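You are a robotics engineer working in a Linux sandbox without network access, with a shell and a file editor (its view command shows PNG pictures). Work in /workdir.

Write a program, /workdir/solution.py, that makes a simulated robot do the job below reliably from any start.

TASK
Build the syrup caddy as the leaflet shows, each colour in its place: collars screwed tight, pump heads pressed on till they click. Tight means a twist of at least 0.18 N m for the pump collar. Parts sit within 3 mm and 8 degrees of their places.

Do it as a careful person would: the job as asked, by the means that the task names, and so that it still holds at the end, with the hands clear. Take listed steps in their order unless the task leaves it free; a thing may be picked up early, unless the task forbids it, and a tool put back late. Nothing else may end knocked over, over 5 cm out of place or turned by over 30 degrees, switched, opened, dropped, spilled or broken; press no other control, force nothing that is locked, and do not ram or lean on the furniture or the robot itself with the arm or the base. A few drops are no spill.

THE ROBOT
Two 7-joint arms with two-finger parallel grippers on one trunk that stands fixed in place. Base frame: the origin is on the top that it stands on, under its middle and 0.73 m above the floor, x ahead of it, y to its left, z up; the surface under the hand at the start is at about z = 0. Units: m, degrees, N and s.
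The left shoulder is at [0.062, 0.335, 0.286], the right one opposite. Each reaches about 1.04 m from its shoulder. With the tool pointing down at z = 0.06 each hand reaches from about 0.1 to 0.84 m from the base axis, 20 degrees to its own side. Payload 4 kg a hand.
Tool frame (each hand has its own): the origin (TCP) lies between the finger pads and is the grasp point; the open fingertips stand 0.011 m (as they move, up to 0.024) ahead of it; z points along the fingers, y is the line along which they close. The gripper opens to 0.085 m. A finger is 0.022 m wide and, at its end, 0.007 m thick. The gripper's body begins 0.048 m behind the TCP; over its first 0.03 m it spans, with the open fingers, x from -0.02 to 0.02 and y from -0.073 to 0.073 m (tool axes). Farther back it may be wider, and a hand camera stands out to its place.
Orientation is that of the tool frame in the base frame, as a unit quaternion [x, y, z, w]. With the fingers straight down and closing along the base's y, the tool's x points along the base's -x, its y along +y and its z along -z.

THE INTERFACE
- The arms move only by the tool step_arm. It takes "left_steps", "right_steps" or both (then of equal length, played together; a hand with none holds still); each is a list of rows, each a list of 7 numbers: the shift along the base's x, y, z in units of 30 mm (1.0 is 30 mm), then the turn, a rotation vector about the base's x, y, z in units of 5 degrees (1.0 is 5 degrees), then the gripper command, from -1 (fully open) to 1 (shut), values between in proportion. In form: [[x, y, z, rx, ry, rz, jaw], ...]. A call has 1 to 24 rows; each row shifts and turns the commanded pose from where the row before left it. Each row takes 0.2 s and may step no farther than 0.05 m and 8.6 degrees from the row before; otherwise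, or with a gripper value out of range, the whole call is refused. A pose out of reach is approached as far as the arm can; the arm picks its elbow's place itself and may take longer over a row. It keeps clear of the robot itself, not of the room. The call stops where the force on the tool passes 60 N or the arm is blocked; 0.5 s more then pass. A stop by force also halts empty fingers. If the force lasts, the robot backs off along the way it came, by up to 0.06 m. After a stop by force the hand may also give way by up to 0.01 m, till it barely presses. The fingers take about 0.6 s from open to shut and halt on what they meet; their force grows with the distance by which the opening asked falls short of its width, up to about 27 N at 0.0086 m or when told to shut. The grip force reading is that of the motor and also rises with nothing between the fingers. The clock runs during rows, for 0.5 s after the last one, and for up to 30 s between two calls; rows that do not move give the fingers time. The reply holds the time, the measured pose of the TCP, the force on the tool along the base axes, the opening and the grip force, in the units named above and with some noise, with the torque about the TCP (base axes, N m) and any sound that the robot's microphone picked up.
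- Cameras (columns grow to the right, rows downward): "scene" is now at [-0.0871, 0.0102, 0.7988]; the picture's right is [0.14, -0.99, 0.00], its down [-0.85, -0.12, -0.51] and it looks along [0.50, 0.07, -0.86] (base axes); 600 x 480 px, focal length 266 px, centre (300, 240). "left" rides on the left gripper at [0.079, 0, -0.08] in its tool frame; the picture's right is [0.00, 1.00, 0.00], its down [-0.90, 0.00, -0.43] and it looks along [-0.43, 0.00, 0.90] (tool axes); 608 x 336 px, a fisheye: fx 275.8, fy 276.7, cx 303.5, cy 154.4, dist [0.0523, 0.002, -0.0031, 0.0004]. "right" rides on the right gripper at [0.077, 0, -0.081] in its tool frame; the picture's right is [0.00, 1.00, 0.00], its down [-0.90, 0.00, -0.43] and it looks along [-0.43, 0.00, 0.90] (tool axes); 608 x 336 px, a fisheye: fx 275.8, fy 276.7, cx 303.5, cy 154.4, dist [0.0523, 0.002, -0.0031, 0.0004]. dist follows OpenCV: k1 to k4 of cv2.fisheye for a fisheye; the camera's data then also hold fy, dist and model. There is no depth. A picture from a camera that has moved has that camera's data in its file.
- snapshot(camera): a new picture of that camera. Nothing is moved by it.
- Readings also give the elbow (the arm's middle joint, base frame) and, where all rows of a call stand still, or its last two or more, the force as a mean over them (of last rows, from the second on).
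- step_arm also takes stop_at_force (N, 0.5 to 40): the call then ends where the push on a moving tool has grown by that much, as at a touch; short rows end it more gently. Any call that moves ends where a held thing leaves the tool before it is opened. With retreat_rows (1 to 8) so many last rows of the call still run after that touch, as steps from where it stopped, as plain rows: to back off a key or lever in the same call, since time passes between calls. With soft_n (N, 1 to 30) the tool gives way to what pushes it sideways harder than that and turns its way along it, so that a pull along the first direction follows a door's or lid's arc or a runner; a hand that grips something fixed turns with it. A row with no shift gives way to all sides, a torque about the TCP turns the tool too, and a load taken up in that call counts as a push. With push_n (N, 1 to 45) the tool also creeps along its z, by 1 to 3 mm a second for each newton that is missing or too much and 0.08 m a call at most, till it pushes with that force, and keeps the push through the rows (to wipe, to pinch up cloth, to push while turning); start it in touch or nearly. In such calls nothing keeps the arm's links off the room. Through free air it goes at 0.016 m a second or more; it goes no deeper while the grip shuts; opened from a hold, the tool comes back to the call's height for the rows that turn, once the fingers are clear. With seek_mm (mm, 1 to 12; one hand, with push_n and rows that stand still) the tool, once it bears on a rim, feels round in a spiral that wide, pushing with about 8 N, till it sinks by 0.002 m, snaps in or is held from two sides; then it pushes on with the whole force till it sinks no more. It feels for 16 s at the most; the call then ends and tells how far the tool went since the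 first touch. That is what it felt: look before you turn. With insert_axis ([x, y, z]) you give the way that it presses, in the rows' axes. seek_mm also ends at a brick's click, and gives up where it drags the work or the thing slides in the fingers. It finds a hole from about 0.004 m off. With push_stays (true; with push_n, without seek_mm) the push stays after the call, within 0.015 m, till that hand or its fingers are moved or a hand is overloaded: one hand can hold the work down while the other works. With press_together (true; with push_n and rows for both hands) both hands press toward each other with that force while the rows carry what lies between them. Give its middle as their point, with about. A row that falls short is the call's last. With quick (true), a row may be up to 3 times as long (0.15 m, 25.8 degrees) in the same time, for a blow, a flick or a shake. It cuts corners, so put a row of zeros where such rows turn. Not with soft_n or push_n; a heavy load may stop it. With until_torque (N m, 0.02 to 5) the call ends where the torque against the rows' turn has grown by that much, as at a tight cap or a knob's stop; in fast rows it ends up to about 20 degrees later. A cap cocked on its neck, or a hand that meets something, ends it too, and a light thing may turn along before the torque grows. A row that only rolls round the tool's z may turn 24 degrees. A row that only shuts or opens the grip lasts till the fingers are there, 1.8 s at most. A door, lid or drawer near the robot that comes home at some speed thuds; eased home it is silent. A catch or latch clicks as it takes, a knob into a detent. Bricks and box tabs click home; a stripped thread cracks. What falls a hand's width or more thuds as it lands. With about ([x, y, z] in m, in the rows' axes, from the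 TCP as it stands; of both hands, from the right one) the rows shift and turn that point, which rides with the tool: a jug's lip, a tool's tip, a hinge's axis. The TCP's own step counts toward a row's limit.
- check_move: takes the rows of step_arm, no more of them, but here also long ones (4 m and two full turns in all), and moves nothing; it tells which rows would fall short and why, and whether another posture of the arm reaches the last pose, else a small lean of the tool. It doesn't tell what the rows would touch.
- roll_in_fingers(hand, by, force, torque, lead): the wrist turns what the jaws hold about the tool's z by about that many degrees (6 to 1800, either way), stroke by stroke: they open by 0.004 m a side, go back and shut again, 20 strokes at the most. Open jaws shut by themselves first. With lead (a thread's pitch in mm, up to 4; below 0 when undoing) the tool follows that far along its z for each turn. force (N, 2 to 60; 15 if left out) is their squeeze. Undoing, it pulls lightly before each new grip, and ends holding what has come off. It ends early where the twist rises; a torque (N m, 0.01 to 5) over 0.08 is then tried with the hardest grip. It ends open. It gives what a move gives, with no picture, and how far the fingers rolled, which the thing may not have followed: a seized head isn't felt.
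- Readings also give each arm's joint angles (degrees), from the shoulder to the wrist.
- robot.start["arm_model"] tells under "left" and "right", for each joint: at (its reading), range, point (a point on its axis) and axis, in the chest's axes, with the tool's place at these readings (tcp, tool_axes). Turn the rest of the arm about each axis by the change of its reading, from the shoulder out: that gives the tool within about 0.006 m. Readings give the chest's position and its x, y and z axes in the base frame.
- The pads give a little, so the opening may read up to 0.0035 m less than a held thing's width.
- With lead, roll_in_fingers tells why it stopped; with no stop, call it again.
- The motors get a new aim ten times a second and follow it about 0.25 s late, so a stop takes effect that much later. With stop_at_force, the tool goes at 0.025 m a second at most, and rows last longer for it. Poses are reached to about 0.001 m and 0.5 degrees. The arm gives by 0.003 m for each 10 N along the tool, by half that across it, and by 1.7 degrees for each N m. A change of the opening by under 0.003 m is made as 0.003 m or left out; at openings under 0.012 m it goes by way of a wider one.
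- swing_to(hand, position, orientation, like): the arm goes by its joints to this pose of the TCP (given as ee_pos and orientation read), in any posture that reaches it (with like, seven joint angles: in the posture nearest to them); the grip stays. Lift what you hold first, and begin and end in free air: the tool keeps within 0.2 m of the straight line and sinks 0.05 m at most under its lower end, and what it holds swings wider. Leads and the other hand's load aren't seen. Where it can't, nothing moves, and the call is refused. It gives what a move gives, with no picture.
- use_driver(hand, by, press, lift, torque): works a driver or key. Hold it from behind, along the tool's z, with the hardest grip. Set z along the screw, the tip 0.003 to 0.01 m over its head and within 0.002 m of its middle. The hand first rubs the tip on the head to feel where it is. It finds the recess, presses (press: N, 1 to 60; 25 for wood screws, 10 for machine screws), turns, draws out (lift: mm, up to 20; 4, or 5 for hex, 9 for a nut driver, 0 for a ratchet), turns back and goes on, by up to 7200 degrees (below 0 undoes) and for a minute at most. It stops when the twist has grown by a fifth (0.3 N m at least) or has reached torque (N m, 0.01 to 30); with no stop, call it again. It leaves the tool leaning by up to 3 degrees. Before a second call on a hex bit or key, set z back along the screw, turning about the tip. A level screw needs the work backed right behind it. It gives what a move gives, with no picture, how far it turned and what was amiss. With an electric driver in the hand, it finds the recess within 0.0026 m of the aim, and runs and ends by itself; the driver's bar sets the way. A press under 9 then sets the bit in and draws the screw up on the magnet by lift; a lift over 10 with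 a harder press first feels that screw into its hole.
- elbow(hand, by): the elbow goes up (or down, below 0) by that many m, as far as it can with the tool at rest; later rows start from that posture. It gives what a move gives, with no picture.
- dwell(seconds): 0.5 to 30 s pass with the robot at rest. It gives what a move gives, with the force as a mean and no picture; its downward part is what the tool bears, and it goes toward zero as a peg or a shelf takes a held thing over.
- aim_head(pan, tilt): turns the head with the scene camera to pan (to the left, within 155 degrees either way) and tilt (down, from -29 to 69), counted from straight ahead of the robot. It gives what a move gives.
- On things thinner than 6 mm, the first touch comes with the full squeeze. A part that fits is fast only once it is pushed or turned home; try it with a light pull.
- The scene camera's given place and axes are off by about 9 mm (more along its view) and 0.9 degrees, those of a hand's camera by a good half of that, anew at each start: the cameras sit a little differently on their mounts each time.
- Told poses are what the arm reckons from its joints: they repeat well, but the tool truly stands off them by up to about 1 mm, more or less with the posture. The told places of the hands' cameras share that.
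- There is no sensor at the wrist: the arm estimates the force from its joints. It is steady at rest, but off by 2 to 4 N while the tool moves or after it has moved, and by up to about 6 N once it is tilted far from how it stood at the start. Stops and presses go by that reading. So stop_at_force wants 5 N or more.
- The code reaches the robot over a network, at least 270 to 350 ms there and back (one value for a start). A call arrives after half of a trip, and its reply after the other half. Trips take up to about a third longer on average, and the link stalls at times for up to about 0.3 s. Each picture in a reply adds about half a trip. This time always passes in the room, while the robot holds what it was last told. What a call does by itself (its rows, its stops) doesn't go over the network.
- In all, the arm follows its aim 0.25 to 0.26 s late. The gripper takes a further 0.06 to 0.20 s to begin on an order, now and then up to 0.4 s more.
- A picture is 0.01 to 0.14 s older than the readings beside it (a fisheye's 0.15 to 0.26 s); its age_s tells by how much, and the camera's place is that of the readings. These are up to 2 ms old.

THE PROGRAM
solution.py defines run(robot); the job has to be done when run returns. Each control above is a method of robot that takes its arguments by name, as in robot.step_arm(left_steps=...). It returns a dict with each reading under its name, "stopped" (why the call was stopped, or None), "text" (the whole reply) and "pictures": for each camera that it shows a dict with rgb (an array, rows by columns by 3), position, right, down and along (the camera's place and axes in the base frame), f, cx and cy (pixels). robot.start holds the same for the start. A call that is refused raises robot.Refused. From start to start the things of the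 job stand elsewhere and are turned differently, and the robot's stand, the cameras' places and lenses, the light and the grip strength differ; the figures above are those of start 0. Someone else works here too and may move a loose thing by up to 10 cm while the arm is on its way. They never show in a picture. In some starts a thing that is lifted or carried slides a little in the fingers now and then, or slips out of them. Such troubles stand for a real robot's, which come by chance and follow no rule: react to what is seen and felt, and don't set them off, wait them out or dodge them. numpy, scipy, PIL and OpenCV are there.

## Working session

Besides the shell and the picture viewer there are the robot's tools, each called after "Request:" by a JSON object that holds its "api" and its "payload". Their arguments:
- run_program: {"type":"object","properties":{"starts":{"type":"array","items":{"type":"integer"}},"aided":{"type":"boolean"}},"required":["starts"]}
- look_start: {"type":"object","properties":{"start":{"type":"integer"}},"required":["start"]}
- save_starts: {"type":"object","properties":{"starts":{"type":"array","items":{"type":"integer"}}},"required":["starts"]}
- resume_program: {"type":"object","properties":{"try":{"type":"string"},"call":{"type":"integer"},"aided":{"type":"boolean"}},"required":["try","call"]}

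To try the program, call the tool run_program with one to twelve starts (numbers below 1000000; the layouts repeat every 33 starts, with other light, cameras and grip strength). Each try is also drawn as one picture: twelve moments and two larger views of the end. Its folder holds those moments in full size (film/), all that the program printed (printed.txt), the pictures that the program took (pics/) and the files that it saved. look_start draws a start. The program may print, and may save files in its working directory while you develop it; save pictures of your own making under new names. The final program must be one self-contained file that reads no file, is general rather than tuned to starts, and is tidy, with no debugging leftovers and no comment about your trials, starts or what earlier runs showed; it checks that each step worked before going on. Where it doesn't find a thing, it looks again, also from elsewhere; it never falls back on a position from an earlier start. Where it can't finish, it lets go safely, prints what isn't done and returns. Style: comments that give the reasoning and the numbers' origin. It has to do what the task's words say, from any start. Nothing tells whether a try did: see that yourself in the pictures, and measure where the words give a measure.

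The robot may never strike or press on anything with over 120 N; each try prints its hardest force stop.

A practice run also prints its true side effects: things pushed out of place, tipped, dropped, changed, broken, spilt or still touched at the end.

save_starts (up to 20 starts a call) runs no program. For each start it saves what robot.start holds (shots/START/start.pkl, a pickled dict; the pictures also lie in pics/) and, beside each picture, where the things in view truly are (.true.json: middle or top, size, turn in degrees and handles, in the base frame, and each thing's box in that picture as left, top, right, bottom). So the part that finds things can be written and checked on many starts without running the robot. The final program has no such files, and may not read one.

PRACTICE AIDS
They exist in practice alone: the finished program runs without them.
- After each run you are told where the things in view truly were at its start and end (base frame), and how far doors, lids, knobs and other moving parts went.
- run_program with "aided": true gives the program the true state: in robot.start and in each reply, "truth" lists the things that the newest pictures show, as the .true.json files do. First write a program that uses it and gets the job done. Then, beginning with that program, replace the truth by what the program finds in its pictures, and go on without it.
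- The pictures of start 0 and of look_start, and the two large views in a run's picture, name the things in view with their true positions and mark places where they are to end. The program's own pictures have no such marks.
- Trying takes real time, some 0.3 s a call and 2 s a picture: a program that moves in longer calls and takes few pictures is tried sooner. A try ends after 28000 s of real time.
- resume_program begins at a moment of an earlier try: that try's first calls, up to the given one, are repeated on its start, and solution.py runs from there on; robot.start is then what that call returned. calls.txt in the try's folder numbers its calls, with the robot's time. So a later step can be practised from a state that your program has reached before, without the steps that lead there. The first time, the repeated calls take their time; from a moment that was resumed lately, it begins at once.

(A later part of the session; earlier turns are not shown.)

View /workdir/tmp/pics.png

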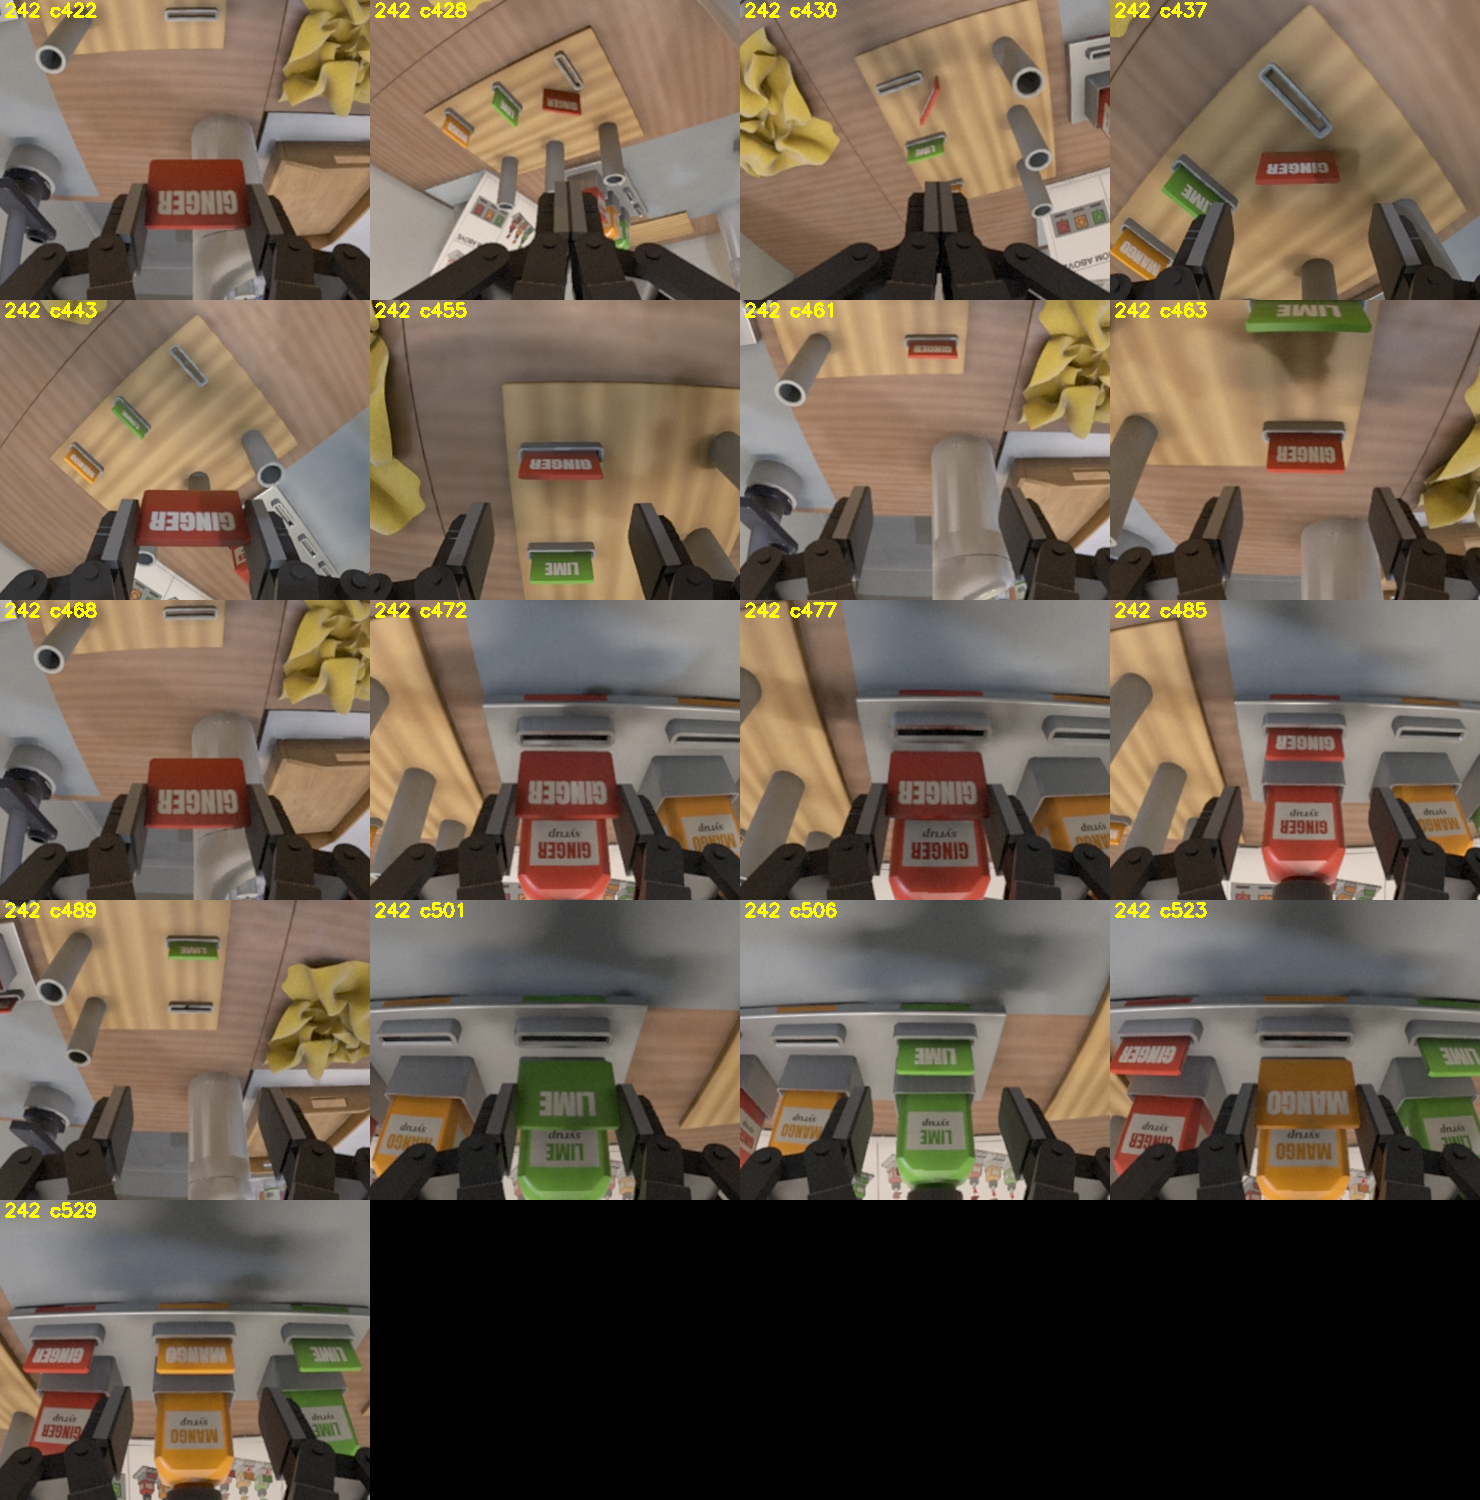

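```bash
cd /workdir; cat src/p5_arm.py
```

```text
# ---------------------------------------------------------------------------------------- the arms

MIDDLE = np.array([0.36, 0, 0.36])      # in the air between the arms, where both are at ease
PLAY = (1, 0.7, 0, 0.7, 0.3, 0.5, 1)    # how freely each joint is varied in the search for a way round


class Chain:
    """An arm's kinematics, in radians. Its joints turn about z and y by turns when it points straight up."""

    def __init__(self, model, chest):
        self.at = np.radians(model['at'])
        self.limits = np.radians(model['range']).T
        self.points, self.axes = carry(chest, np.array(model['point'])), unit(np.array(model['axis']) @ chest[:3, :3].T)
        tool = shift(*model['tcp'])
        tool[:3, :3] = Rotation.from_matrix(np.transpose(model['tool_axes'])).as_matrix()
        self.tool = chest @ tool
        (self.raised,), (points,), (axes,) = self.forward(np.zeros((1, 7)))
        self.shoulder, self.signs = points[1], np.rint(axes.sum(1))
        self.lengths = np.diff(np.r_[points[1::2, 2], self.raised[2, 3]])      # upper arm, forearm, wrist to TCP

    def forward(self, joints):
        """For rows of joint angles: the tool's poses, and a point on each joint's axis with that axis."""
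        pose, points, axes = np.tile(np.eye(4), (len(joints), 1, 1)), [], []
        for point, axis, angles in zip(self.points, self.axes, (joints - self.at).T):
            points.append(pose[:, :3, :3] @ point + pose[:, :3, 3])
            axes.append(pose[:, :3, :3] @ axis)
            pose[:, :3, :3] = pose[:, :3, :3] @ Rotation.from_rotvec(angles[:, None] * axis).as_matrix()
            pose[:, :3, 3] = points[-1] - pose[:, :3, :3] @ point
        return pose @ self.tool, np.stack(points, 1), np.stack(axes, 1)

    def solve(self, tools):
        """Joint angles for tool poses, with the elbow on top, and by how many degrees they stay within their range."""
        upper, fore, hand = self.lengths
        x, y, z = (tools[:, :3, 3] - hand * tools[:, :3, 2] - self.shoulder).T
        bend = np.arccos(np.clip((x * x + y * y + z * z - upper ** 2 - fore ** 2) / (2 * upper * fore), -1, 1))
        pan = np.arctan2(y, x)
        lift = np.arctan2(np.hypot(x, y), z) - np.arctan2(fore * np.sin(bend), upper + fore * np.cos(bend))
        forearm = Rotation.from_euler('ZY', np.c_[pan, lift + bend]).as_matrix()
        wrist = np.swapaxes(forearm, 1, 2) @ tools[:, :3, :3] @ self.raised[:3, :3].T
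        way = np.where(wrist[:, 0, 2] < -0.4 * np.abs(wrist[:, 1, 2]), -1, 1)   # keeps the forearm's roll small
        joints = self.signs * np.c_[pan, lift, 0 * pan, bend, np.arctan2(way * wrist[:, 1, 2], way * wrist[:, 0, 2]),
                                    way * np.arccos(wrist[:, 2, 2].clip(-1, 1)),
                                    np.arctan2(way * wrist[:, 2, 1], -way * wrist[:, 2, 0])]
        for _ in range(4):      # the links' small sideways offsets are left to Newton's method
            reached, points, axes = self.forward(joints)
            error = np.c_[tools[:, :3, 3] - reached[:, :3, 3],
                          cross(reached[:, :3, :3].swapaxes(1, 2), tools[:, :3, :3].swapaxes(1, 2)).sum(1) / 2]
            rates = np.concatenate([cross(axes, reached[:, None, :3, 3] - points), axes], 2)
            rates[:, 2] = 0
            damped = rates.swapaxes(1, 2) @ rates + 1e-5 * np.eye(6)
            joints = joints + (rates @ np.linalg.solve(damped, error[..., None]))[..., 0]
        # The robot shifts its elbow when a joint nears an end; a straight wrist or elbow makes it swing too.
        room = np.c_[joints - self.limits[0], self.limits[1] - joints, np.abs(joints[:, [3, 5]]) - 0.15].min(1)
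        return joints, np.where(norm(error) < MM, np.degrees(room), -90)

    def balls(self, joints):
        """The tool's poses, and balls that fill the arm from the middle of the upper arm to the hand."""
        tools, points, _ = self.forward(joints)
        knots = [points[:, 2], points[:, 3], points[:, 5], tools[:, :3, 3] - 0.18 * tools[:, :3, 2]]
        links = [np.linspace(a, b, count, axis=1) for a, b, count in zip(knots, knots[1:], (4, 8, 4))]
        centres = np.concatenate(links, 1)
        return tools, np.concatenate([centres, np.full((*centres.shape[:2], 1), 0.05)], 2)


def carry_balls(poses, balls):
    radii = np.broadcast_to(balls[..., 3:], (len(poses), balls.shape[-2], 1))
    return np.concatenate([carry(poses, balls[..., :3]), radii], 2)


def rod(start, end, width):
    """An obstacle in the shape of a round bar; the width is in mm."""
    return Thing('robot', pose=shift(*start) @ inverse(resting(end - start)),
                 shape=[Prism(-width / 2, norm(end - start) / MM + width / 2, width)])


class Arm:
    """One arm with its hand and camera, and the calls that move it."""

    def __init__(self, name, robot, readings, world):
        self.name, self.robot, self.readings, self.world = name, robot, readings, world
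        chest = shift(*readings['chest position'])
        chest[:3, :3] = np.transpose(readings['chest axes'])
        self.chain = Chain(readings['arm_model'][name], chest)
        self.side = np.sign(self.chain.shoulder[1])
        self.park = tool_pose(0.35, 0.31 * self.side, 0.66, 180, -35)  # so high that the other arm can work under it
        self.parked = self.outline(self.chain.solve(self.park[None])[0][0])
        self.camera = Camera()
        self.other = None
        self.random = np.random.default_rng(0)
        self.jaw = -1.0
        self.held = self.grasp = self.width = None      # the part in the hand, the tool's pose in its frame, its width
        self.mishaps = 0                                # how often something went wrong with this grasp
        self.astray = False                             # whether the part has swung round in it, to an unknown pose

    @property
    def tool(self):
        pose = shift(*self.readings[f'{self.name}_ee_pos'])
        pose[:3, :3] = Rotation.from_quat(self.readings[f'{self.name}_orientation']).as_matrix()
        return pose

    @property
    def joints(self):
        return np.radians(self.readings[f'{self.name}_joint angles'])

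    @property
    def opening(self):
        return self.readings[f'{self.name}_grip_width']

    def outline(self, joints):
        """The arm and hand in a posture, as obstacles for the other arm."""
        (tool,), (points,), _ = self.chain.forward(joints[None])
        hand = Thing('robot', pose=tool, shape=[Prism(-90, 24, 44, 150), Prism(-180, -75, 160, 100, x=20)])
        knots = [points[1], points[3], points[5], tool[:3, 3] - 0.18 * tool[:3, 2]]
        return [rod(a, b, 105) for a, b in zip(knots, knots[1:])] + [hand]

    def load(self):
        """Balls in the tool's frame that stand for the hand and for what it holds."""
        balls = hand_balls(self.opening)
        if self.held is None:
            return balls
        corners = carry(inverse(self.grasp), self.held.corners[::3])
        return np.r_[balls, np.c_[corners, np.full(len(corners), 2 * MM)]]

    def call(self, control, **arguments):
        """Runs a control and keeps its readings. Raises if the part in the hand has slipped meanwhile."""
        try:
            reply = getattr(self.robot, control)(**arguments)
        except self.robot.Refused as refusal:
            raise Barred(f'{control} was refused: {refusal}') from None
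        self.readings.update(reply)
        if self.held is not None:
            self.held.pose = self.tool @ inverse(self.grasp)
            if self.opening < max(self.width - 5 * MM, 0.15 * self.width) or 'left the' in (reply['stopped'] or ''):
                raise self.after_slip()
        return reply

    def after_slip(self):
        """Shuts the fingers to feel whether they still have the part, and returns the trouble to be raised."""
        part, self.held = self.held, None
        self.grip(0)
        if self.opening > MM:       # empty fingers read 0, and the thinnest part 3.8 mm
            pads = carry(self.tool, 0.01 * UP)
            if all(thing.distance(pads) > 0.01 for thing in self.world.things if thing is not part):
                self.astray |= self.opening < 0.3 * self.width
                self.held, self.width = part, self.opening
                return Trouble(f'the {part} slid to a narrower place in the fingers')
            self.grip(self.width + GAP)     # they have caught something else, such as the stem under a head
        part.sure, part.since = False, len(self.world.views)
        part.pose = moved(part.pose, -carry(part.pose, part.corners)[:, 2].min() * UP)      # it has fallen
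        return Trouble(f'the {part} slipped out of the fingers')

    def rows(self, target, step):
        start = self.tool
        move = target[:3, 3] - start[:3, 3]
        spin = Rotation.from_matrix(target[:3, :3] @ start[:3, :3].T).as_rotvec(degrees=True)
        count = int(max(norm(move) / step, norm(spin) / 6)) + 1
        return [np.r_[move / count / 0.03, spin / count / 5, self.jaw].tolist()] * count

    def line(self, target, step=0.04, **options):
        """Moves the tool in a straight line, `step` a row. Returns the last reply."""
        rows = self.rows(target, step)
        for first in range(0, len(rows), 24):
            reply = self.call('step_arm', **{f'{self.name}_steps': rows[first:first + 24]}, **options)
            if reply['stopped']:
                break
        return reply

    def go(self, target, within=0.5 * MM, **options):
        """A straight move that has to arrive. Rows count from the last aim, so a second try takes out what is left."""
        for _ in range(3):
            off = target - self.tool
            if norm(off[:3, 3]) < within and np.abs(off).max() < max(0.006, 5 * within):    # 0.006 is 0.35 degrees
                return
            stopped = self.line(target, **options)['stopped']
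            if stopped:
                raise Touched(f'the {self.name} hand was stopped: {stopped}')
        if norm(target[:3, 3] - self.tool[:3, 3]) > within + 2 * MM:
            raise Barred(f"the {self.name} hand doesn't get to its place")

    def grip(self, opening):
        self.jaw = float(np.clip(1 - 2 * opening / 0.085, -1, 1))
        self.call('step_arm', **{f'{self.name}_steps': [[0, 0, 0, 0, 0, 0, self.jaw]]})

    def make_ready(self, opening):
        """Sets the fingers for the next grasp. Before they narrow, they are lifted from whatever they let go."""
        if opening < self.opening - 2 * MM:
            self.rise()
        self.grip(opening)

    def feel_in(self, force, spiral):
        """Feels in a spiral so many mm wide for the hole that the held part has missed, and pushes it in."""
        return self.call('step_arm', **{f'{self.name}_steps': [[0, 0, 0, 0, 0, 0, self.jaw]] * 2},
                         push_n=force, seek_mm=spiral, insert_axis=[0, 0, -1])

    def swing(self, end):
        """Turns the joints evenly to a posture.

        On a long swing the robot may take a way of its own, up to 0.2 m aside. Close to the leaflet, which is tall
        and light, it is therefore led along in steps of 35 degrees.
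        """
        sheet = [thing for thing in self.world.things if thing.kind == 'leaflet']
        close = self.sweep(self.joints, end, sheet).min() < 0.05
        postures = np.linspace(self.joints, end, 2 + close * int(np.degrees(np.abs(end - self.joints).max()) / 35))[1:]
        for joints, tool in zip(np.degrees(postures), self.chain.forward(postures)[0]):
            stopped = self.call('swing_to', hand=self.name, position=tool[:3, 3].tolist(), like=joints.tolist(),
                                orientation=Rotation.from_matrix(tool[:3, :3]).as_quat().tolist())['stopped']
            if stopped:
                raise Trouble(f'the {self.name} arm was stopped: {stopped}')

    def sweep(self, start, end, obstacles):
        """How far the arm and its load keep from everything along a swing; nothing where the tool would sag."""
        joints = np.linspace(start, end, int(np.degrees(np.abs(end - start).max()) / 3) + 3)
        tools, links = self.chain.balls(joints)
        sag = min(tools[0, 2, 3], tools[-1, 2, 3]) - tools[:, 2, 3].min()
        gaps = self.world.clearance(np.concatenate([links, carry_balls(tools, self.load())], 1), obstacles)
        return gaps if sag < 0.04 else gaps - 1

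    def routes(self, end):
        """Lists of postures that lead to a posture: directly, with one stop at random, or with the arm drawn in."""
        def sound(stops):
            stops = np.clip(stops, self.chain.limits[0] + 0.1, self.chain.limits[1] - 0.1)
            tools = self.chain.forward(stops)[0]
            low = (self.raised(tools) - tools)[:, 2, 3].max() > 5 * MM      # down there, a lost part may be in the way
            return [] if low else [[*stops, end]]

        yield [end]
        for spread in np.linspace(0.1, 0.8, 200):
            yield from sound([(self.joints + end) / 2 + spread * self.random.normal(size=7) * PLAY])
        # To get round the camera's pole, the arm takes a posture close to its shoulder, pans in it, and unfolds.
        for spread, near in zip(np.linspace(0, 0.5, 100), itertools.cycle((end, self.joints))):
            folded = near + spread * self.random.normal(size=7) * PLAY
            yield from sound([np.r_[self.joints[0], folded[1:]], np.r_[end[0], folded[1:]]])

    def travel(self, target):
        """Swings the tool to a pose in free air, by way of other postures if the direct way is barred.

        The way keeps 20 mm from everything, 10 mm if there is no other, or at least nearly as far as its two ends are.
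        """
        (end,), (room,) = self.chain.solve(target[None])
        if room < 0 or self.world.clearance(self.chain.balls(end[None])[1], [])[0] < 0:
            raise Barred(f"the {self.name} arm can't reach there")
        if np.degrees(np.abs(end - self.joints).max()) < 1:
            return
        obstacles = [thing for thing in self.world.things if thing is not self.held]
        obstacles += self.other.outline(self.other.joints)
        refusals = 0
        for margin, legs in ((margin, legs) for margin in (0.02, 0.01) for legs in self.routes(end)):
            gaps = np.concatenate([self.sweep(a, b, obstacles) for a, b in zip([self.joints] + legs, legs)])
            if gaps.min() > max(-0.5, min(margin, gaps[0] - 2 * MM, gaps[-1] - 2 * MM)):
                try:
                    for joints in legs:
                        self.swing(joints)
                    return
                except Barred:
                    refusals += 1
                    if refusals > 4:
                        raise
        raise Barred(f'no free way for the {self.name} arm')

    def raised(self, tools, balls=None):
        """The tool's poses lifted till the hand and its load pass over all that stands on the top."""
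        balls = carry_balls(tools.reshape(-1, 4, 4), self.load() if balls is None else balls)
        lift = (self.world.skyline(self.held) - (balls[..., 2] - balls[..., 3]).min(1)).clip(0)
        return moved(tools, np.outer(lift, UP).reshape(tools.shape[:-2] + (3,)))

    def rise(self, step=0.04):
        """Lifts the hand over everything. Where the robot's own body bars the way, it also moves toward the middle."""
        try:
            self.go(self.raised(self.tool), within=10 * MM, step=step)
        except Barred:
            aside = 0.05 * unit((MIDDLE - self.tool[:3, 3]) * (1, 1, 0))
            self.go(moved(self.raised(self.tool), aside), within=10 * MM, step=0.006, stop_at_force=12)

    def rest(self):
        if np.abs(self.tool - self.park).max() > 0.03:
            self.rise()
            self.travel(self.park)

    def look(self):
        """Takes a picture. A fisheye's picture is up to 0.26 s old, less than the pause that ends each move."""
        picture = self.robot.snapshot(camera=self.name)['pictures'][self.name]
        view = View(len(self.world.views), picture, self.camera, self.tool, self.opening)
        self.world.views.append(view)
        return view
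```

```bash
cd /workdir; cat src/p6_plan.py; sed -n 255,275p src/p7_job.py
```

```text
# ---------------------------------------------------------------------------------- choosing grasps

BACK = 0.05     # the hand comes in and leaves along its fingers over this distance
GAP = 0.014     # it opens this much wider than the part

STEEPEST = {'bottle': 32, 'pump': 90, 'collar': 47, 'head': 20, 'plate': 61}  # most lean of the hand that builds it in

# Where the pads can hold each kind: height on its axis (mm), width there (mm), turns about the axis, leans away
# from the axis, how far the fingertips reach past that place (mm), and a cost for being less firm. Where a
# frame follows, its z stands in for the axis: a head that is hemmed in can be had by its spout or by its ends.
# A fallen plate is only 4 mm high, so the fingertips are planned to stop short of it and to feel their way on.
SQUARE, ROUND, ANY_LEAN = range(0, 360, 90), range(0, 360, 15), range(0, 181, 15)
GRIPS = {
    'bottle': [(74, 54, SQUARE, (0, 10, 20, 30, 45), 23, 0.0), (74, 54, SQUARE, (0, 10, 20, 30, 45), 10, 1.0),
               (56, 54, SQUARE, (40, 50, 60, 75, 90), 14, 0.2), (28, 50, SQUARE, (75, 90, 105, 120, 135, 180), 14, 0.4),
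               (97, 27.5, ROUND, (0, 10, 20, 30), 5, 1.5), (101, 27.5, ROUND, (40, 50, 60), 5, 2.5)],
    'pump': [(114, 12, ROUND, (0, 15, 30), 10, 0.0), (116, 12, ROUND, (45, 60, 75), 5, 0.2),
             (82, 20, ROUND, (90, 110, 130), 6, 0.4)],
    'collar': [(12, 36, ROUND, (0, 15, 30), 8, 0.0),
               (11, 36, ROUND, (0, 20, 35, 45, 60, 90, 120, 140, 160, 180), 2, 0.6)],
    'head': [(17, 28, ROUND, (0, 15, 30), 11, 0.0), (17, 28, ROUND, (0, 20, 35, 50, 70, 90, 110, 130), 4, 0.8),
             (6, 21.5, ROUND, (180, 160), 4, 0.3), (0, 21.5, ROUND, (90, 105, 120, 140), 6, 0.5),
             (0, 5.5, (0, 180), ANY_LEAN, 2, 2.0, shift(0.028, 0, 0.017) @ turn('x', 90)),
             (17, 7, (0, 180), ANY_LEAN, 3, 3.0, shift(0.028)),
             (0, 23, (0, 180), ANY_LEAN, 4, 2.0, shift(z=0.0115) @ turn('x', 90))],
    'plate': [(26, 46, (90, 270), (0, 20, 25, 30, 35, 42, 50, 60), 8, 0.0), (28, 4, (0, 180), (0, 30), 10, 0.5),
              (10, 46, (90, 270), (90,), -1, 1.2), (18, 46, (90, 270), (90,), -1, 1.0),
              (18, 46, (90, 270), (70, 110), -5, 2.0), (18, 46, (90, 270), (50, 130), -9, 2.5),
              (10, 46, (90, 270), (140, 160, 180), 8, 1.0),
              *[(0, 36, (90, 270), leans, bite, cost, shift(z=0.018) @ turn('y', 90))
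                for leans, bite, cost in (((90,), -1, 1.5), ((70, 110), -5, 2.5), ((50, 130), -9, 3.0),
                                          ((0, 25, 155, 180), 0, 2.0))]],
}


@dataclass(eq=False)
class Grasp:
    pose: np.ndarray    # of the tool, in the part's frame
    width: float
    cost: float = 0.0
    style: tuple = ()   # grasps of one style are alike but for the part's symmetry
    feel: float = 0.0   # how far the fingertips go on from there, unless they touch


def pinches(part):
    """More rows like those of GRIPS: wherever a line along one of the part's axes leaves it squarely at both ends."""
    points, normals = skin_of(part.kind)
    for frame in (turn('z', 90), shift(), turn('x', 90)):
        way, middles = frame[:3, 1], []
        for point in points - 2 * MM * unit(normals):
            line = point + np.outer(np.arange(-70, 70, 0.25) * MM, way)
            ends = line[part.distance(line) < 0.1 * MM][[0, -1]]
            middle, width = ends.mean(0), round(norm(ends[1] - ends[0]) / MM)
            square = part.distance(ends + np.outer((-3 * MM, 3 * MM), way)).min() > 2.8 * MM
            if square and width < 60 and all(norm(middle - other) > part.reach / 4 for other in middles):
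                middles.append(middle)
                for bite, cost in ((6, 3), (2, 4)):
                    lever = norm(middle - part.middle) / 0.02       # far from its middle, the part may swing
                    yield 0, width, (0, 180), ANY_LEAN, bite, cost + lever, shift(*middle) @ frame


@functools.cache
def grasps_of(kind, anyhow=False):
    """All grasps in which only the pads touch the part; with `anyhow`, also those that just serve to fish it out."""
    part, grasps = Thing(kind, pose=shift()), []
    rows = GRIPS[kind] + list(pinches(part) if anyhow else ())
    for row, (height, width, turns, leans, bite, cost, *frame) in enumerate(rows):
        shut, opened = hand_balls(width * MM), hand_balls(width * MM + GAP)
        fingertip = shut[:PAD_BALLS, 2].max() + 3 * MM
        for yaw, lean in itertools.product(turns, sorted({way * lean % 360 for lean in leans for way in (1, -1)})):
            pose = tool_pose(0, 0, height * MM, yaw, lean) @ shift(z=bite * MM - fingertip)
            pose = frame[0] @ pose if frame else pose
            gaps = [part.distance(carry(pose, balls[:, :3])) - balls[:, 3] for balls in (shut, opened)]
            if gaps[0][:PAD_BALLS].min() > -MM and gaps[0][PAD_BALLS:].min() > 0 and gaps[1].min() > 3 * MM:
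                # A spout that points aside hides behind a finger, and from 45 degrees on the finger brushes it.
                aside = np.sin(np.radians(yaw)) ** 2 * (kind == 'head')
                awkward = 0.6 * aside + 1.5 * (aside > 0.4 and height > 13)
                awkward += kind == 'pump' and 280 < lean < 320      # pointing away from the camera, it hides too
                style = row, lean, yaw % (360 // SYMMETRY[kind])
                grasps.append(Grasp(pose, width * MM, cost + awkward, style, (6 - bite) * MM * (bite < 0)))
    return grasps


def spins(pose, count):
    return np.array([pose @ turn('z', 360 * k / count) for k in range(count)])


def ball_gap(a, b):
    return (norm(a[:, None, :3] - b[None, :, :3]) - a[:, None, 3] - b[None, :, 3]).min()


class Planner:
    """Rates the ways to take a part and to get rid of it again. Costs are about 1 for each thing that is awkward."""

    def __init__(self, world, arms):
        self.world, self.arms = world, arms
        self.failed = []    # tool poses at which something went wrong
        self.bold = False   # whether to plan without a reserve, as nothing was found with it

    def rate(self, arm, part, tools, widths, measured=False):
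        """The cost of coming to each tool pose with the part between the fingers; infinite where it can't be done.

        Plans keep 3 mm and 6 degrees in reserve, most of which may be used up once the part has been measured.
        """
        least, least_room = (0.5 * MM, 2) if measured or self.bold or arm.held is part else (3 * MM, 6)
        joints, room = arm.chain.solve(tools)
        tilt = 180 - tilt_of(tools)
        costs = np.full(len(tools), np.inf)
        obstacles = [thing for thing in self.world.things if thing is not part] + arm.other.parked
        for width in set(widths):
            rows = np.flatnonzero((widths == width) & (room > least_room) & (tilt < 80))
            gaps = np.full(len(tools), 0.05)
            shut, opened = hand_balls(width), hand_balls(width + GAP)
            below = (part.corners[:, 2].max() if part.kind in ('bottle', 'pump') else 0.03)
            stops = [(0, 0, shut), (0, 0, opened), (0.4, 0, opened), (1, 0, opened), (1, 0.4, opened), (1, 1, opened),
                     (0, 0.15, shut), (0, 0.4, shut), (0, 1, shut)]
            for back, up, balls in stops:
                if not len(rows):
                    break
                poses = tools[rows] @ shift(z=-back * BACK)
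                lift = (self.world.skyline(part) + (0.02 if back else below - 0.01) - poses[:, 2, 3]).clip(0)
                poses = moved(poses, np.outer(up * lift, UP))
                there, spare = arm.chain.solve(poses)
                room[rows] = np.where(np.abs(there - joints[rows]).max(1) < 1.4, np.minimum(room[rows], spare), -90)
                everything = np.concatenate([carry_balls(poses, balls), arm.chain.balls(there)[1]], 1)
                gaps[rows] = np.minimum(gaps[rows], self.world.clearance(everything, obstacles))
                rows = rows[(gaps[rows] > least) & (room[rows] > least_room)]
            costs[rows] = ((tilt / 35) ** 2 + 1.5 * ramp(gaps, 9 * MM, 3 * MM) ** 2 + 0.3 * ramp(gaps, 0.03, 0.0)
                           + ramp(room, 25, 5) ** 2 + 0.1 * np.abs(joints - arm.joints).max(1))[rows]
        for pose in self.failed:
            costs += 1.5 * (norm(tools[:, :3, 3] - pose[:3, 3]) < 0.02) * (np.abs(tools - pose).max((1, 2)) < 0.4)
        return costs

    def picks(self, arm, part, pose, anyhow=False):
        """For each style, the best grasp of the part at that pose, with its cost."""
        grasps, best = grasps_of(part.kind, anyhow), {}
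        costs = self.rate(arm, part, pose @ np.array([grasp.pose for grasp in grasps]),
                          np.array([grasp.width for grasp in grasps]))
        for cost, grasp in sorted(zip(costs, grasps), key=lambda rated: rated[0]):
            if np.isfinite(cost):
                best.setdefault(grasp.style, (cost + grasp.cost, grasp))
        return list(best.values())

    def places(self, arm, part, grasps, poses):
        """For each grasp, the cost of the best of these poses for the part, and that pose."""
        tools = poses[None] @ np.array([grasp.pose for grasp in grasps]).reshape(-1, 1, 4, 4)
        widths = np.repeat([grasp.width for grasp in grasps], len(poses))
        costs = self.rate(arm, part, tools.reshape(-1, 4, 4), widths).reshape(len(grasps), len(poses))
        return [(row.min(), poses[row.argmin()]) for row in costs]

    def direct(self, arm, part, grasps):
        """For each grasp, the cost of building the part in with it and the pose that the part then takes."""
        goals = spins(self.world.caddy.pose @ part.seat, SYMMETRY[part.kind])
        steepest = STEEPEST[part.kind] + 5 * (arm.held is part)
        return [(cost if 180 - tilt_of(grasp.pose) <= steepest else np.inf, pose)
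                for grasp, (cost, pose) in zip(grasps, self.places(arm, part, grasps, goals))]

    def onward(self, part, pose):
        """The least cost of taking the part from a pose straight to its place."""
        costs = [np.inf]
        for arm in self.arms:
            picks = self.picks(arm, part, pose)
            if picks:
                ends = self.direct(arm, part, [grasp for _, grasp in picks])
                costs += [first + second for (first, _), (second, _) in zip(picks, ends)]
        return min(costs)

    def stages(self, part):
        """Where the part can wait upright for a new grasp: in an empty holder, or on a free spot in the middle."""
        if part.kind in HOLDERS:
            return [spins(foot, SYMMETRY[part.kind]) for foot in self.world.empty_holders(part)]
        return [spins(shift(*spot), 12) for spot in self.free_spots(part)]

    def space_at(self, part, spots):
        """How far spots on the top are from everything but the part (80 mm at most), and whether they are level."""
        floor = self.world.floor_at(spots[:, None] + Prism(0, 0, 100).corners)
        space = np.min([thing.distance(spots + 0.02 * UP) for thing in self.world.things if thing is not part], 0)
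        return space.clip(None, 0.08), np.ptp(floor, axis=1) == 0

    def free_spots(self, part):
        """A few level spots on the top that are far from everything else."""
        spots = grid(np.arange(0.15, 0.5, 0.02), np.arange(-0.3, 0.31, 0.02), [0.0]).reshape(-1, 3)
        space, level = self.space_at(part, spots)
        worth = np.where(level & (space > 0.05), 3 * space - norm(spots - (0.25, 0, 0)), -9)
        chosen = []
        while len(chosen) < 4 and worth.max() > -9:
            best = spots[worth.argmax()]
            chosen.append(best + self.world.floor_at(best) * UP)
            worth[norm(spots - best) < 0.07] = -9
        return chosen

    def to_be_rid(self, arm):
        """A tool pose for leaving the held part on a free spot in any way: the one from which it falls least."""
        part, load = arm.held, arm.load()
        turned = np.array([tool_pose(0, 0, 0, yaw, pitch) for yaw in range(0, 360, 30) for pitch in range(-60, 61, 15)])
        balls, corners = carry_balls(turned, load), carry(turned @ inverse(arm.grasp), part.corners)
        heights = 4 * MM - (balls[..., 2] - balls[..., 3]).min(1)
        falls = heights + corners[..., 2].mean(1)
        spots = self.free_spots(part)
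        tools = np.concatenate([moved(turned, spot + np.outer(heights, UP)) for spot in spots] or [turned])
        costs = self.rate(arm, part, tools, np.full(len(tools), arm.width)) + np.resize(falls, len(tools)) / (5 * MM)
        if costs.min() == np.inf:
            raise Trouble(f'there is no place to leave the {part}')
        return tools[costs.argmin()]

    def staged(self, arm, part, grasps, known):
        """For each grasp, the cost of getting the part to its place by way of a stage, and its pose on that stage."""
        best = [(np.inf, None)] * len(grasps)
        for number, poses in enumerate(self.stages(part)):
            ends = self.places(arm, part, grasps, poses)
            if min(cost for cost, _ in ends) < np.inf:
                if number not in known:
                    known[number] = self.onward(part, poses[0])
                best = [min(old, (cost + known[number] + 1.5 + 0.2 * number, pose), key=lambda end: end[0])
                        for old, (cost, pose) in zip(best, ends)]
        return best

    def cleared(self, arm, part, grasps):
        """For each grasp, the cost of laying the part in the open, where more grasps reach it, and its pose there."""
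        poses = []
        for spot, (up, _) in itertools.product(self.free_spots(part)[:2], RESTS[part.kind]):
            rest = resting(up) @ shift(*-part.middle)
            rest = moved(rest, -carry(rest, part.corners)[:, 2].min() * UP)
            poses += [shift(*spot) @ turn('z', yaw) @ rest
                      for yaw in range(0, 360, 30) if norm((spot - part.centre)[:2]) > 0.03]
        return [(cost + 15, pose) for cost, pose in self.places(arm, part, grasps, np.array(poses))] if poses else []

    def handed(self, arm, part, grasps):
        """For each grasp, the cost of passing the part to the other hand, and the grasp that it can take it with."""
        takes = [grasp for grasp in grasps_of(part.kind) if 180 - tilt_of(grasp.pose) <= STEEPEST[part.kind]]
        styles = {grasp.style: grasp for grasp in takes}
        ends = dict(zip(styles, (cost for cost, _ in self.direct(arm.other, part, list(styles.values())))))
        takes.sort(key=lambda take: take.cost + min(ends[take.style], 4))

        def sweep(grasp):
            """The fingers as they shut, and as they come in open."""
            shut, opened = (hand_balls(width)[:FINGER_BALLS] for width in (grasp.width, grasp.width + GAP))
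            poses = np.array([grasp.pose @ shift(z=-back) for back in (0, 0.01, 0.025)])
            return carry_balls(grasp.pose[None], shut)[0], carry_balls(poses, opened).reshape(-1, 4)

        found = []
        for give in grasps:
            holding, leaving = sweep(give)
            best = (np.inf, None)
            for take in takes:
                cost = 4 + take.cost + min(ends[take.style], 4)
                if cost >= best[0]:
                    break
                if angle_between(give.pose[:3, 2], take.pose[:3, 2]) > 85:
                    taking, coming = sweep(take)
                    gap = min(ball_gap(holding, np.r_[taking, coming]), ball_gap(taking, leaving))
                    if gap > MM:
                        best = min(best, (cost + ramp(gap, 4 * MM, MM), take), key=lambda end: end[0])
            found.append(best)
        return found

    def best(self, part, choices, afresh=False):
        """Of (arm, cost so far, grasp) choices, the cheapest (arm, grasp, way on, target); plain ways come first."""
        known, plans = {}, []
        ways = (('build', self.direct, 3.5), ('stage', functools.partial(self.staged, known=known), 10),
                ('pass', self.handed, 20), ('clear', self.cleared, 0))
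        for way, ends_of, good_enough in ways[1:2] if afresh else ways:
            for arm in self.arms:
                own = sorted(((cost, grasp) for who, cost, grasp in choices if who is arm), key=lambda rated: rated[0])
                own = own if way == 'build' else own[:16]
                if own:
                    ends = ends_of(arm, part, [grasp for _, grasp in own])
                    plans += [(first + second, arm, grasp, way, target)
                              for (first, grasp), (second, target) in zip(own, ends)]
            plan = min(plans, key=lambda plan: plan[0], default=(np.inf,))
            if plan[0] < good_enough:
                break
        if not np.isfinite(plan[0]):
            raise NoWay(f'no way was found to get the {part} to its place')
        return plan[1:]

    def to_pick(self, part):
        """The arm and the grasp to take the part with. The last resort is any grasp that gets it out of where it is."""
        try:
            choices = [(arm, *rated) for arm in self.arms for rated in self.picks(arm, part, part.pose)]
            return self.best(part, choices)[:2]
        except NoWay:
            choices = [(arm, *rated) for arm in self.arms if self.bold
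                       for rated in self.picks(arm, part, part.pose, True)]
            if not choices:
                raise
            return min(choices, key=lambda choice: choice[1])[::2]

    def can_take(self, part, without=None):
        """Whether a grasp with the usual reserve gets the part on its way, if need be with another thing gone."""
        world, things, bold = self.world, self.world.things, self.bold
        world.things, self.bold = [thing for thing in things if thing is not without], False
        try:
            return bool(self.to_pick(part))
        except NoWay:
            return False
        finally:
            world.things, self.bold = things, bold

    def in_the_way(self, part, loose):
        """The loose part to set aside first, if any: it lies over this one's place, or keeps the hands from it."""
        there, above = part.placed(self.world.caddy.pose @ part.seat), grid([0], [0], np.arange(0, 0.1, 5 * MM))[0, 0]
        hemmed_in = self.bold and not self.can_take(part)
        for other in sorted(loose, key=lambda other: other.distance(part.centre)):
            over = there.distance(carry(other.pose, skin_of(other.kind)[0])[:, None] - above).min() < MM
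            beside = hemmed_in and norm(other.centre - part.centre) < 0.2       # the hand and its camera span that
            if (over or beside and self.can_take(part, other)) and self.can_take(other):
                return other
        return None

    def is_stuck(self, part):
        """Whether this is a fallen plate that lacks room or level ground for a grasp, or that a grasp has missed."""
        slant = np.degrees(np.arccos(min(abs(part.pose[2, 1]), 1)))
        missed = any(norm(pose[:3, 3] - part.centre) < 0.035 for pose in self.failed)
        return part.kind == 'plate' and slant < 45 and (slant > 6 or missed or not self.can_take(part))

    def slides(self, plate):
        """Straight ways of up to 0.16 m that get a lying plate more into the open, the best first, in steps."""
        world, skin = self.world, carry(plate.pose, skin_of('plate')[0][:60])
        ways = np.array([np.outer(np.arange(17) * 0.01, turn('z', yaw)[:3, 0]) for yaw in range(0, 360, 10)])
        points = skin + ways[:, :, None]
        beside = np.min([thing.distance(points) for thing in world.things if thing is not plate], 0)
        above = points[..., 2] - world.floor_at(points)
        # It may brush what it touches now, but go no deeper into anything. Once it has left a board, it sinks.
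        deep = np.sum(beside < -MM, -1) + np.sum(above < -3 * MM, -1)
        free = np.logical_and.accumulate(deep <= deep[:, :1], 1)
        ways[..., 2] = -np.maximum.accumulate(np.minimum(beside, above).min(-1).clip(0), 1)
        spots = (plate.centre + ways).reshape(-1, 3) * (1, 1, 0)
        space, level = self.space_at(plate, spots)
        worth = 3 * space + 0.05 * level - 0.3 * norm(spots - (0.25, 0, 0)) - 3 * world.floor_at(spots, world.bumps)
        gains = np.where(free, worth.reshape(free.shape) - worth[0] - 0.1 * norm(ways), 0)
        return [ways[way, :step + 1] for way, step in zip(*np.unravel_index(np.argsort(-gains, None), gains.shape))
                if gains[way, step] > 0.015]

    def to_drag(self, plate):
        """An arm, its pose with the shut fingertips on a lying plate and a shift to drag it by, if there is a way."""
        turned = np.array([tool_pose(0, 0, 0, yaw, pitch) @ turn('x', roll)
                           for yaw in range(0, 360, 15) for pitch in range(-45, 46, 15) for roll in (-20, 0, 20)])
        pads = carry_balls(turned, hand_balls(0)[:PAD_BALLS])
        lows = pads[..., :3] - pads[..., 3:] * UP
        tips = np.mean(lows, 1, where=lows[..., 2:] < lows[..., 2:].min(1, keepdims=True) + MM)
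        # Pressed off its middle, a plate may swivel or tip; so that comes second.
        spots = carry(plate.pose, plate.middle + np.r_[[0 * UP], grid([-13, 13], [0], [-8, 8]).reshape(-1, 3)] * MM)
        tools = np.concatenate([moved(turned, spot + 2 * MM * UP - tips) for spot in spots])
        off_middle = np.arange(len(tools)) >= len(turned)

        def rated(arm, poses):
            return self.rate(arm, plate, poses, np.zeros(len(poses)))

        starts = [(arm, rated(arm, tools) + off_middle) for arm in self.arms]
        starts = [(arm, costs, np.argsort(costs)[:40]) for arm, costs in starts if costs.min() < np.inf]
        for way in self.slides(plate)[:120]:
            plans = [(costs[k] + more, arm, tools[k]) for arm, costs, best in starts
                     for k, more in zip(best, rated(arm, moved(tools[best], way[-1])))]
            for cost, arm, tool in sorted(plans, key=lambda plan: plan[0])[:6]:
                if cost < np.inf and rated(arm, moved(np.tile(tool, (len(way), 1, 1)), way)).max() < np.inf:
                    return arm, tool, way[-1] * (1, 1, 0)
        return None

    def to_go_on(self, arm, afresh=False):
        """The way on with the held part and its target; `afresh` asks for a stage, to get a new grasp."""
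        return self.best(arm.held, [(arm, 0.0, Grasp(arm.grasp, arm.width))], afresh)[2:]

    def meeting(self, giver, take):
        """A pose for the part in the air at which both arms are at ease and far from each other and from the room."""
        # With its hand level and drawn back, the left arm reaches 0.44 m to the side; the wall has to be well beyond.
        poses = np.tile(shift(*MIDDLE) @ shift(y=min(0, self.world.walls[1] - 0.52)), (3000, 1, 1))
        poses[:, :3, :3] = Rotation.random(len(poses), random_state=0).as_matrix()
        arms, ease, postures = (giver, giver.other), 0, []
        for arm, grasp in zip(arms, (giver.grasp, take.pose)):
            (near, room), (back, spare) = (arm.chain.solve(poses @ grasp @ shift(z=-by)) for by in (0, 1.5 * BACK))
            room, outward = np.minimum(room, spare), arm.side * (poses @ grasp)[:, 1, 2]
            ease = ease + np.where(room > 8, room.clip(None, 30) / 30 - outward, -99)
            postures.append(np.stack([near, back], 1))
        for k in np.argsort(-ease)[:40]:
            balls = [arm.chain.balls(joints[k])[1] for arm, joints in zip(arms, postures)]
            clear = self.world.clearance(np.concatenate(balls), self.world.things).min()
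            if ease[k] > -50 and ball_gap(balls[0][0], balls[1][0]) > 0.05 and clear > 0.03:
                return poses[k]
        raise Trouble('the hands have no place to meet')
        if better > max(share + 0.2, 0 if gone else 0.45) and (share < 0.3 or shifted):
            pose, share = other, better
        if part.kind == 'head' and share > 0.3 and arm.width > 15 * MM:     # a finger may have pushed the spout aside
            pose = turned_to_spout(part.placed(pose), [view], bare)
            pose, share = fit(part, pose, [view], bare, (0.3, 0.3, 0.3, 0.3, 0.3, 4), (3, 2), arm.tool)
        if share > 0.15:
            part.pose, arm.grasp = pose, inverse(pose) @ arm.tool
        view.cover(part)
        return view

    def measure_seat(self, part, view):
        """The pose that the part is to take, from a close picture of what it goes into or onto."""
        world, caddy = self.world, self.world.caddy
        screens = world.screens(caddy, part)
        pose, share = fit(caddy, caddy.pose, [view], screens, (3, 3, 0.3, 0.1, 0.1, 1.5), (5, 3, 2, 1.5, 1.5))
        if share > 0.22 and norm((pose - caddy.pose)[:3, 3]) < 6 * MM:
            self.place(caddy, moved(pose, (caddy.pose - pose)[2, 3] * UP))      # it can only slide
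        elif share and view.number > caddy.found + 3:   # if it has just been found, this picture shows too little of it
            self.lose(caddy)
            raise Trouble("the caddy isn't where it was")
        goal = caddy.pose @ part.seat
```

```bash
cd /workdir; cat src/p1_things.py; ls runs/045_start242/film
```

```text
# ------------------------------------------------------------------------------------------ things
# All sizes were measured in the hand cameras' pictures and with the fingers. A part's frame has its
# origin under the middle of its foot and z up, as it stands in the finished caddy.

COLOURS = ('lime', 'mango', 'ginger')
PITCH = 88                      # mm from socket to socket
SOCKET_Y, SLOT_Y = 16, -40      # mm from the caddy's middle; x runs to the right as seen from the slots
BOARD = 9 * MM                  # the boards' thickness

SHAPES = {
    'bottle': [Prism(0, 75.5, 50.5, 50.5, 7.5), Prism(75.5, 89, 50.5, 50.5, 7.5, top=(27, 27, 13.5)),
               Prism(89, 106, 27.5)],
    'pump': [Prism(0, 59, 6), Prism(59, 69, 6, top=(20, 20, 10)), Prism(69, 96, 20), Prism(96, 99, 28),
             Prism(99, 128, 12), Prism(128, 138, 8)],
    'collar': [Prism(0, 21, 36)],
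    'head': [Prism(0, 13, 21.5), Prism(13, 21, 28), Prism(21, 23, 28, top=(24.5, 24.5, 12.25)),
             Prism(14.5, 20, 30, 7, x=25)],
    'plate': [Prism(0, 36, 46, 4)],
    'caddy': [Prism(0, 12, 270, 110)]
             + [Prism(12, 45, 56.5, 56.5, 2, x=k * PITCH, y=SOCKET_Y) for k in (-1, 0, 1)]
             + [Prism(12, 22, 52.5, 10.5, 2, x=k * PITCH, y=SLOT_Y) for k in (-1, 0, 1)],
    'stem': [Prism(104, 128, 12), Prism(128, 138, 8)],      # what shows of a pump above its collar
    'tube': [Prism(0, 92, 25)],
    'stand': [Prism(0, 10, 54, 12)],
    'board': [Prism(0, 9, 260, 200)],
}

# Edges that show within a thing's outline, such as mouths and labels: flat prisms, each with the way that it faces.
RIMS = {
    'bottle': [(Prism(106, 106, 27.5), UP), (Prism(106, 106, 22), UP)]
              + [(Prism(42, 69.5, 37 * abs(y), 37 * abs(x), x=25 * x, y=25 * y), (x, y, 0))
                 for x, y in ((1, 0), (0, 1), (-1, 0), (0, -1))],
    'pump': [(Prism(99, 99, 28), UP)],
    'stem': [(Prism(138, 138, 8), UP)],
    'collar': [(Prism(21, 21, 36), UP), (Prism(21, 21, 14), UP), (Prism(0, 0, 36), -UP), (Prism(0, 0, 30), -UP)],
    'head': [(Prism(23, 23, 24.5), UP), (Prism(0, 0, 21.5), -UP), (Prism(0, 0, 9), -UP)],
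    'plate': [(Prism(36, 36, 46, 4), UP)],
    'caddy': [(Prism(12, 12, 270, 110), UP)]
             + [(Prism(45, 45, 54, 54, x=k * PITCH, y=SOCKET_Y), UP) for k in (-1, 0, 1)]
             + [(Prism(22, 22, 50, 8, x=k * PITCH, y=SLOT_Y), UP) for k in (-1, 0, 1)],
}

SYMMETRY = {'bottle': 4, 'pump': 24, 'collar': 24, 'head': 1, 'plate': 2}   # round parts are tried every 15 degrees
HOLDERS = {'pump': 'tube', 'plate': 'stand'}    # what these parts stand in at the start

# Each part's foot in the finished caddy, in mm over the top. A collar first rests 9 mm higher, on its thread.
SEATS = {'bottle': 13, 'pump': 23, 'collar': 106, 'head': 151, 'plate': 13}


def seat_of(kind, place):
    """A part's pose in the caddy's frame at the left (0), middle or right place. Spouts point over the slots."""
    spot = shift((place - 1) * PITCH * MM, (SLOT_Y if kind == 'plate' else SOCKET_Y) * MM, SEATS[kind] * MM)
    return spot @ turn('z', -90 if kind == 'head' else 0)


def in_holder(part, pose):
    """Pumps and plates stand only where a tube, stand or slot holds them up."""
    return part.kind in HOLDERS and tilt_of(pose) < 20


@dataclass(eq=False)
class Thing:
    kind: str
    colour: str = ''
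    pose: np.ndarray = None
    shape: list = field(default=None, repr=False)
    seat: np.ndarray = None     # its place, as a pose in the caddy's frame
    built: bool = False
    fast: bool = False          # screwed tight or snapped on
    sure: bool = False          # whether its pose can be relied on
    since: int = 0              # the number of the first picture that shows it where it is now
    found: int = -99            # how many pictures had been taken when it was last searched for and found

    def __post_init__(self):
        self.shape = self.shape or SHAPES[self.kind]
        self.corners = np.concatenate([prism.corners for prism in self.shape])
        self.middle = UP * (self.corners[:, 2].min() + self.corners[:, 2].max()) / 2
        self.reach = norm(self.corners - self.middle).max()

    def __str__(self):
        return f'{self.colour} {self.kind}'

    @property
    def centre(self):
        return carry(self.pose, self.middle)

    def placed(self, pose):
        """A stand-in for this thing at another pose."""
        return Thing(self.kind, self.colour, pose, self.shape)

    def distance(self, points):
        local = carry(inverse(self.pose), points)
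        return np.min([prism.distance(local) for prism in self.shape], 0)


PAD_BALLS, FINGER_BALLS = 30, 78    # so many of the hand's balls, counted from the first, are its pads and its fingers


def hand_balls(opening):
    """Balls (x, y, z, radius in the tool frame) that fill the hand.

    Each finger is a parallel linkage of 57.5 mm, so its pad moves ahead by 13 mm as it shuts.
    """
    face = opening / 2 / MM
    joint = -77.5 + np.sqrt(57.5 ** 2 - (face - 5.7) ** 2)
    knuckle = np.array([55.5 + 6.6 * face / 42.5, -64 - 24 * face / 42.5])

    def link(start, end, count, across, radius):
        return [(x, side * y, z, radius) for y, z in np.linspace(start, end, count) for x in across for side in (1, -1)]

    balls = link((face + 3.75, joint + 10), (face + 3.75, joint + 41.5), 5, (-8, 0, 8), 3.9)
    balls += link((face + 9, joint + 15), (face + 24, joint - 5), 3, (-7, 7), 7)
    balls += link((face + 25.5, joint - 14), knuckle, 3, (-8, 8), 7.5)
    balls += link((face + 7.5, joint), (18, -70), 4, (-13, 0, 13), 7)
    balls += link((10, -80), (46, -85), 3, (0,), 21)
    balls += [(0, 0, z, 40) for z in (-115, -145)]                                 # the gripper's housing
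    balls += [(81, 0, -95, 20), (55, 0, -112, 18)]                                 # camera and bracket
    balls += link((11, -100), (11, -112), 2, (-43,), 18)                           # a box opposite the camera
    balls += link((0, -154), (26, -154), 2, (52,), 28)                             # the wrist's camera housing
    return np.array(balls) * MM
00_0s.png
01_50s.png
02_93s.png
03_201s.png
04_314s.png
05_487s.png
06_737s.png
07_1102s.png
08_1358s.png
09_1692s.png
10_1986s.png
11_2400s.png
```

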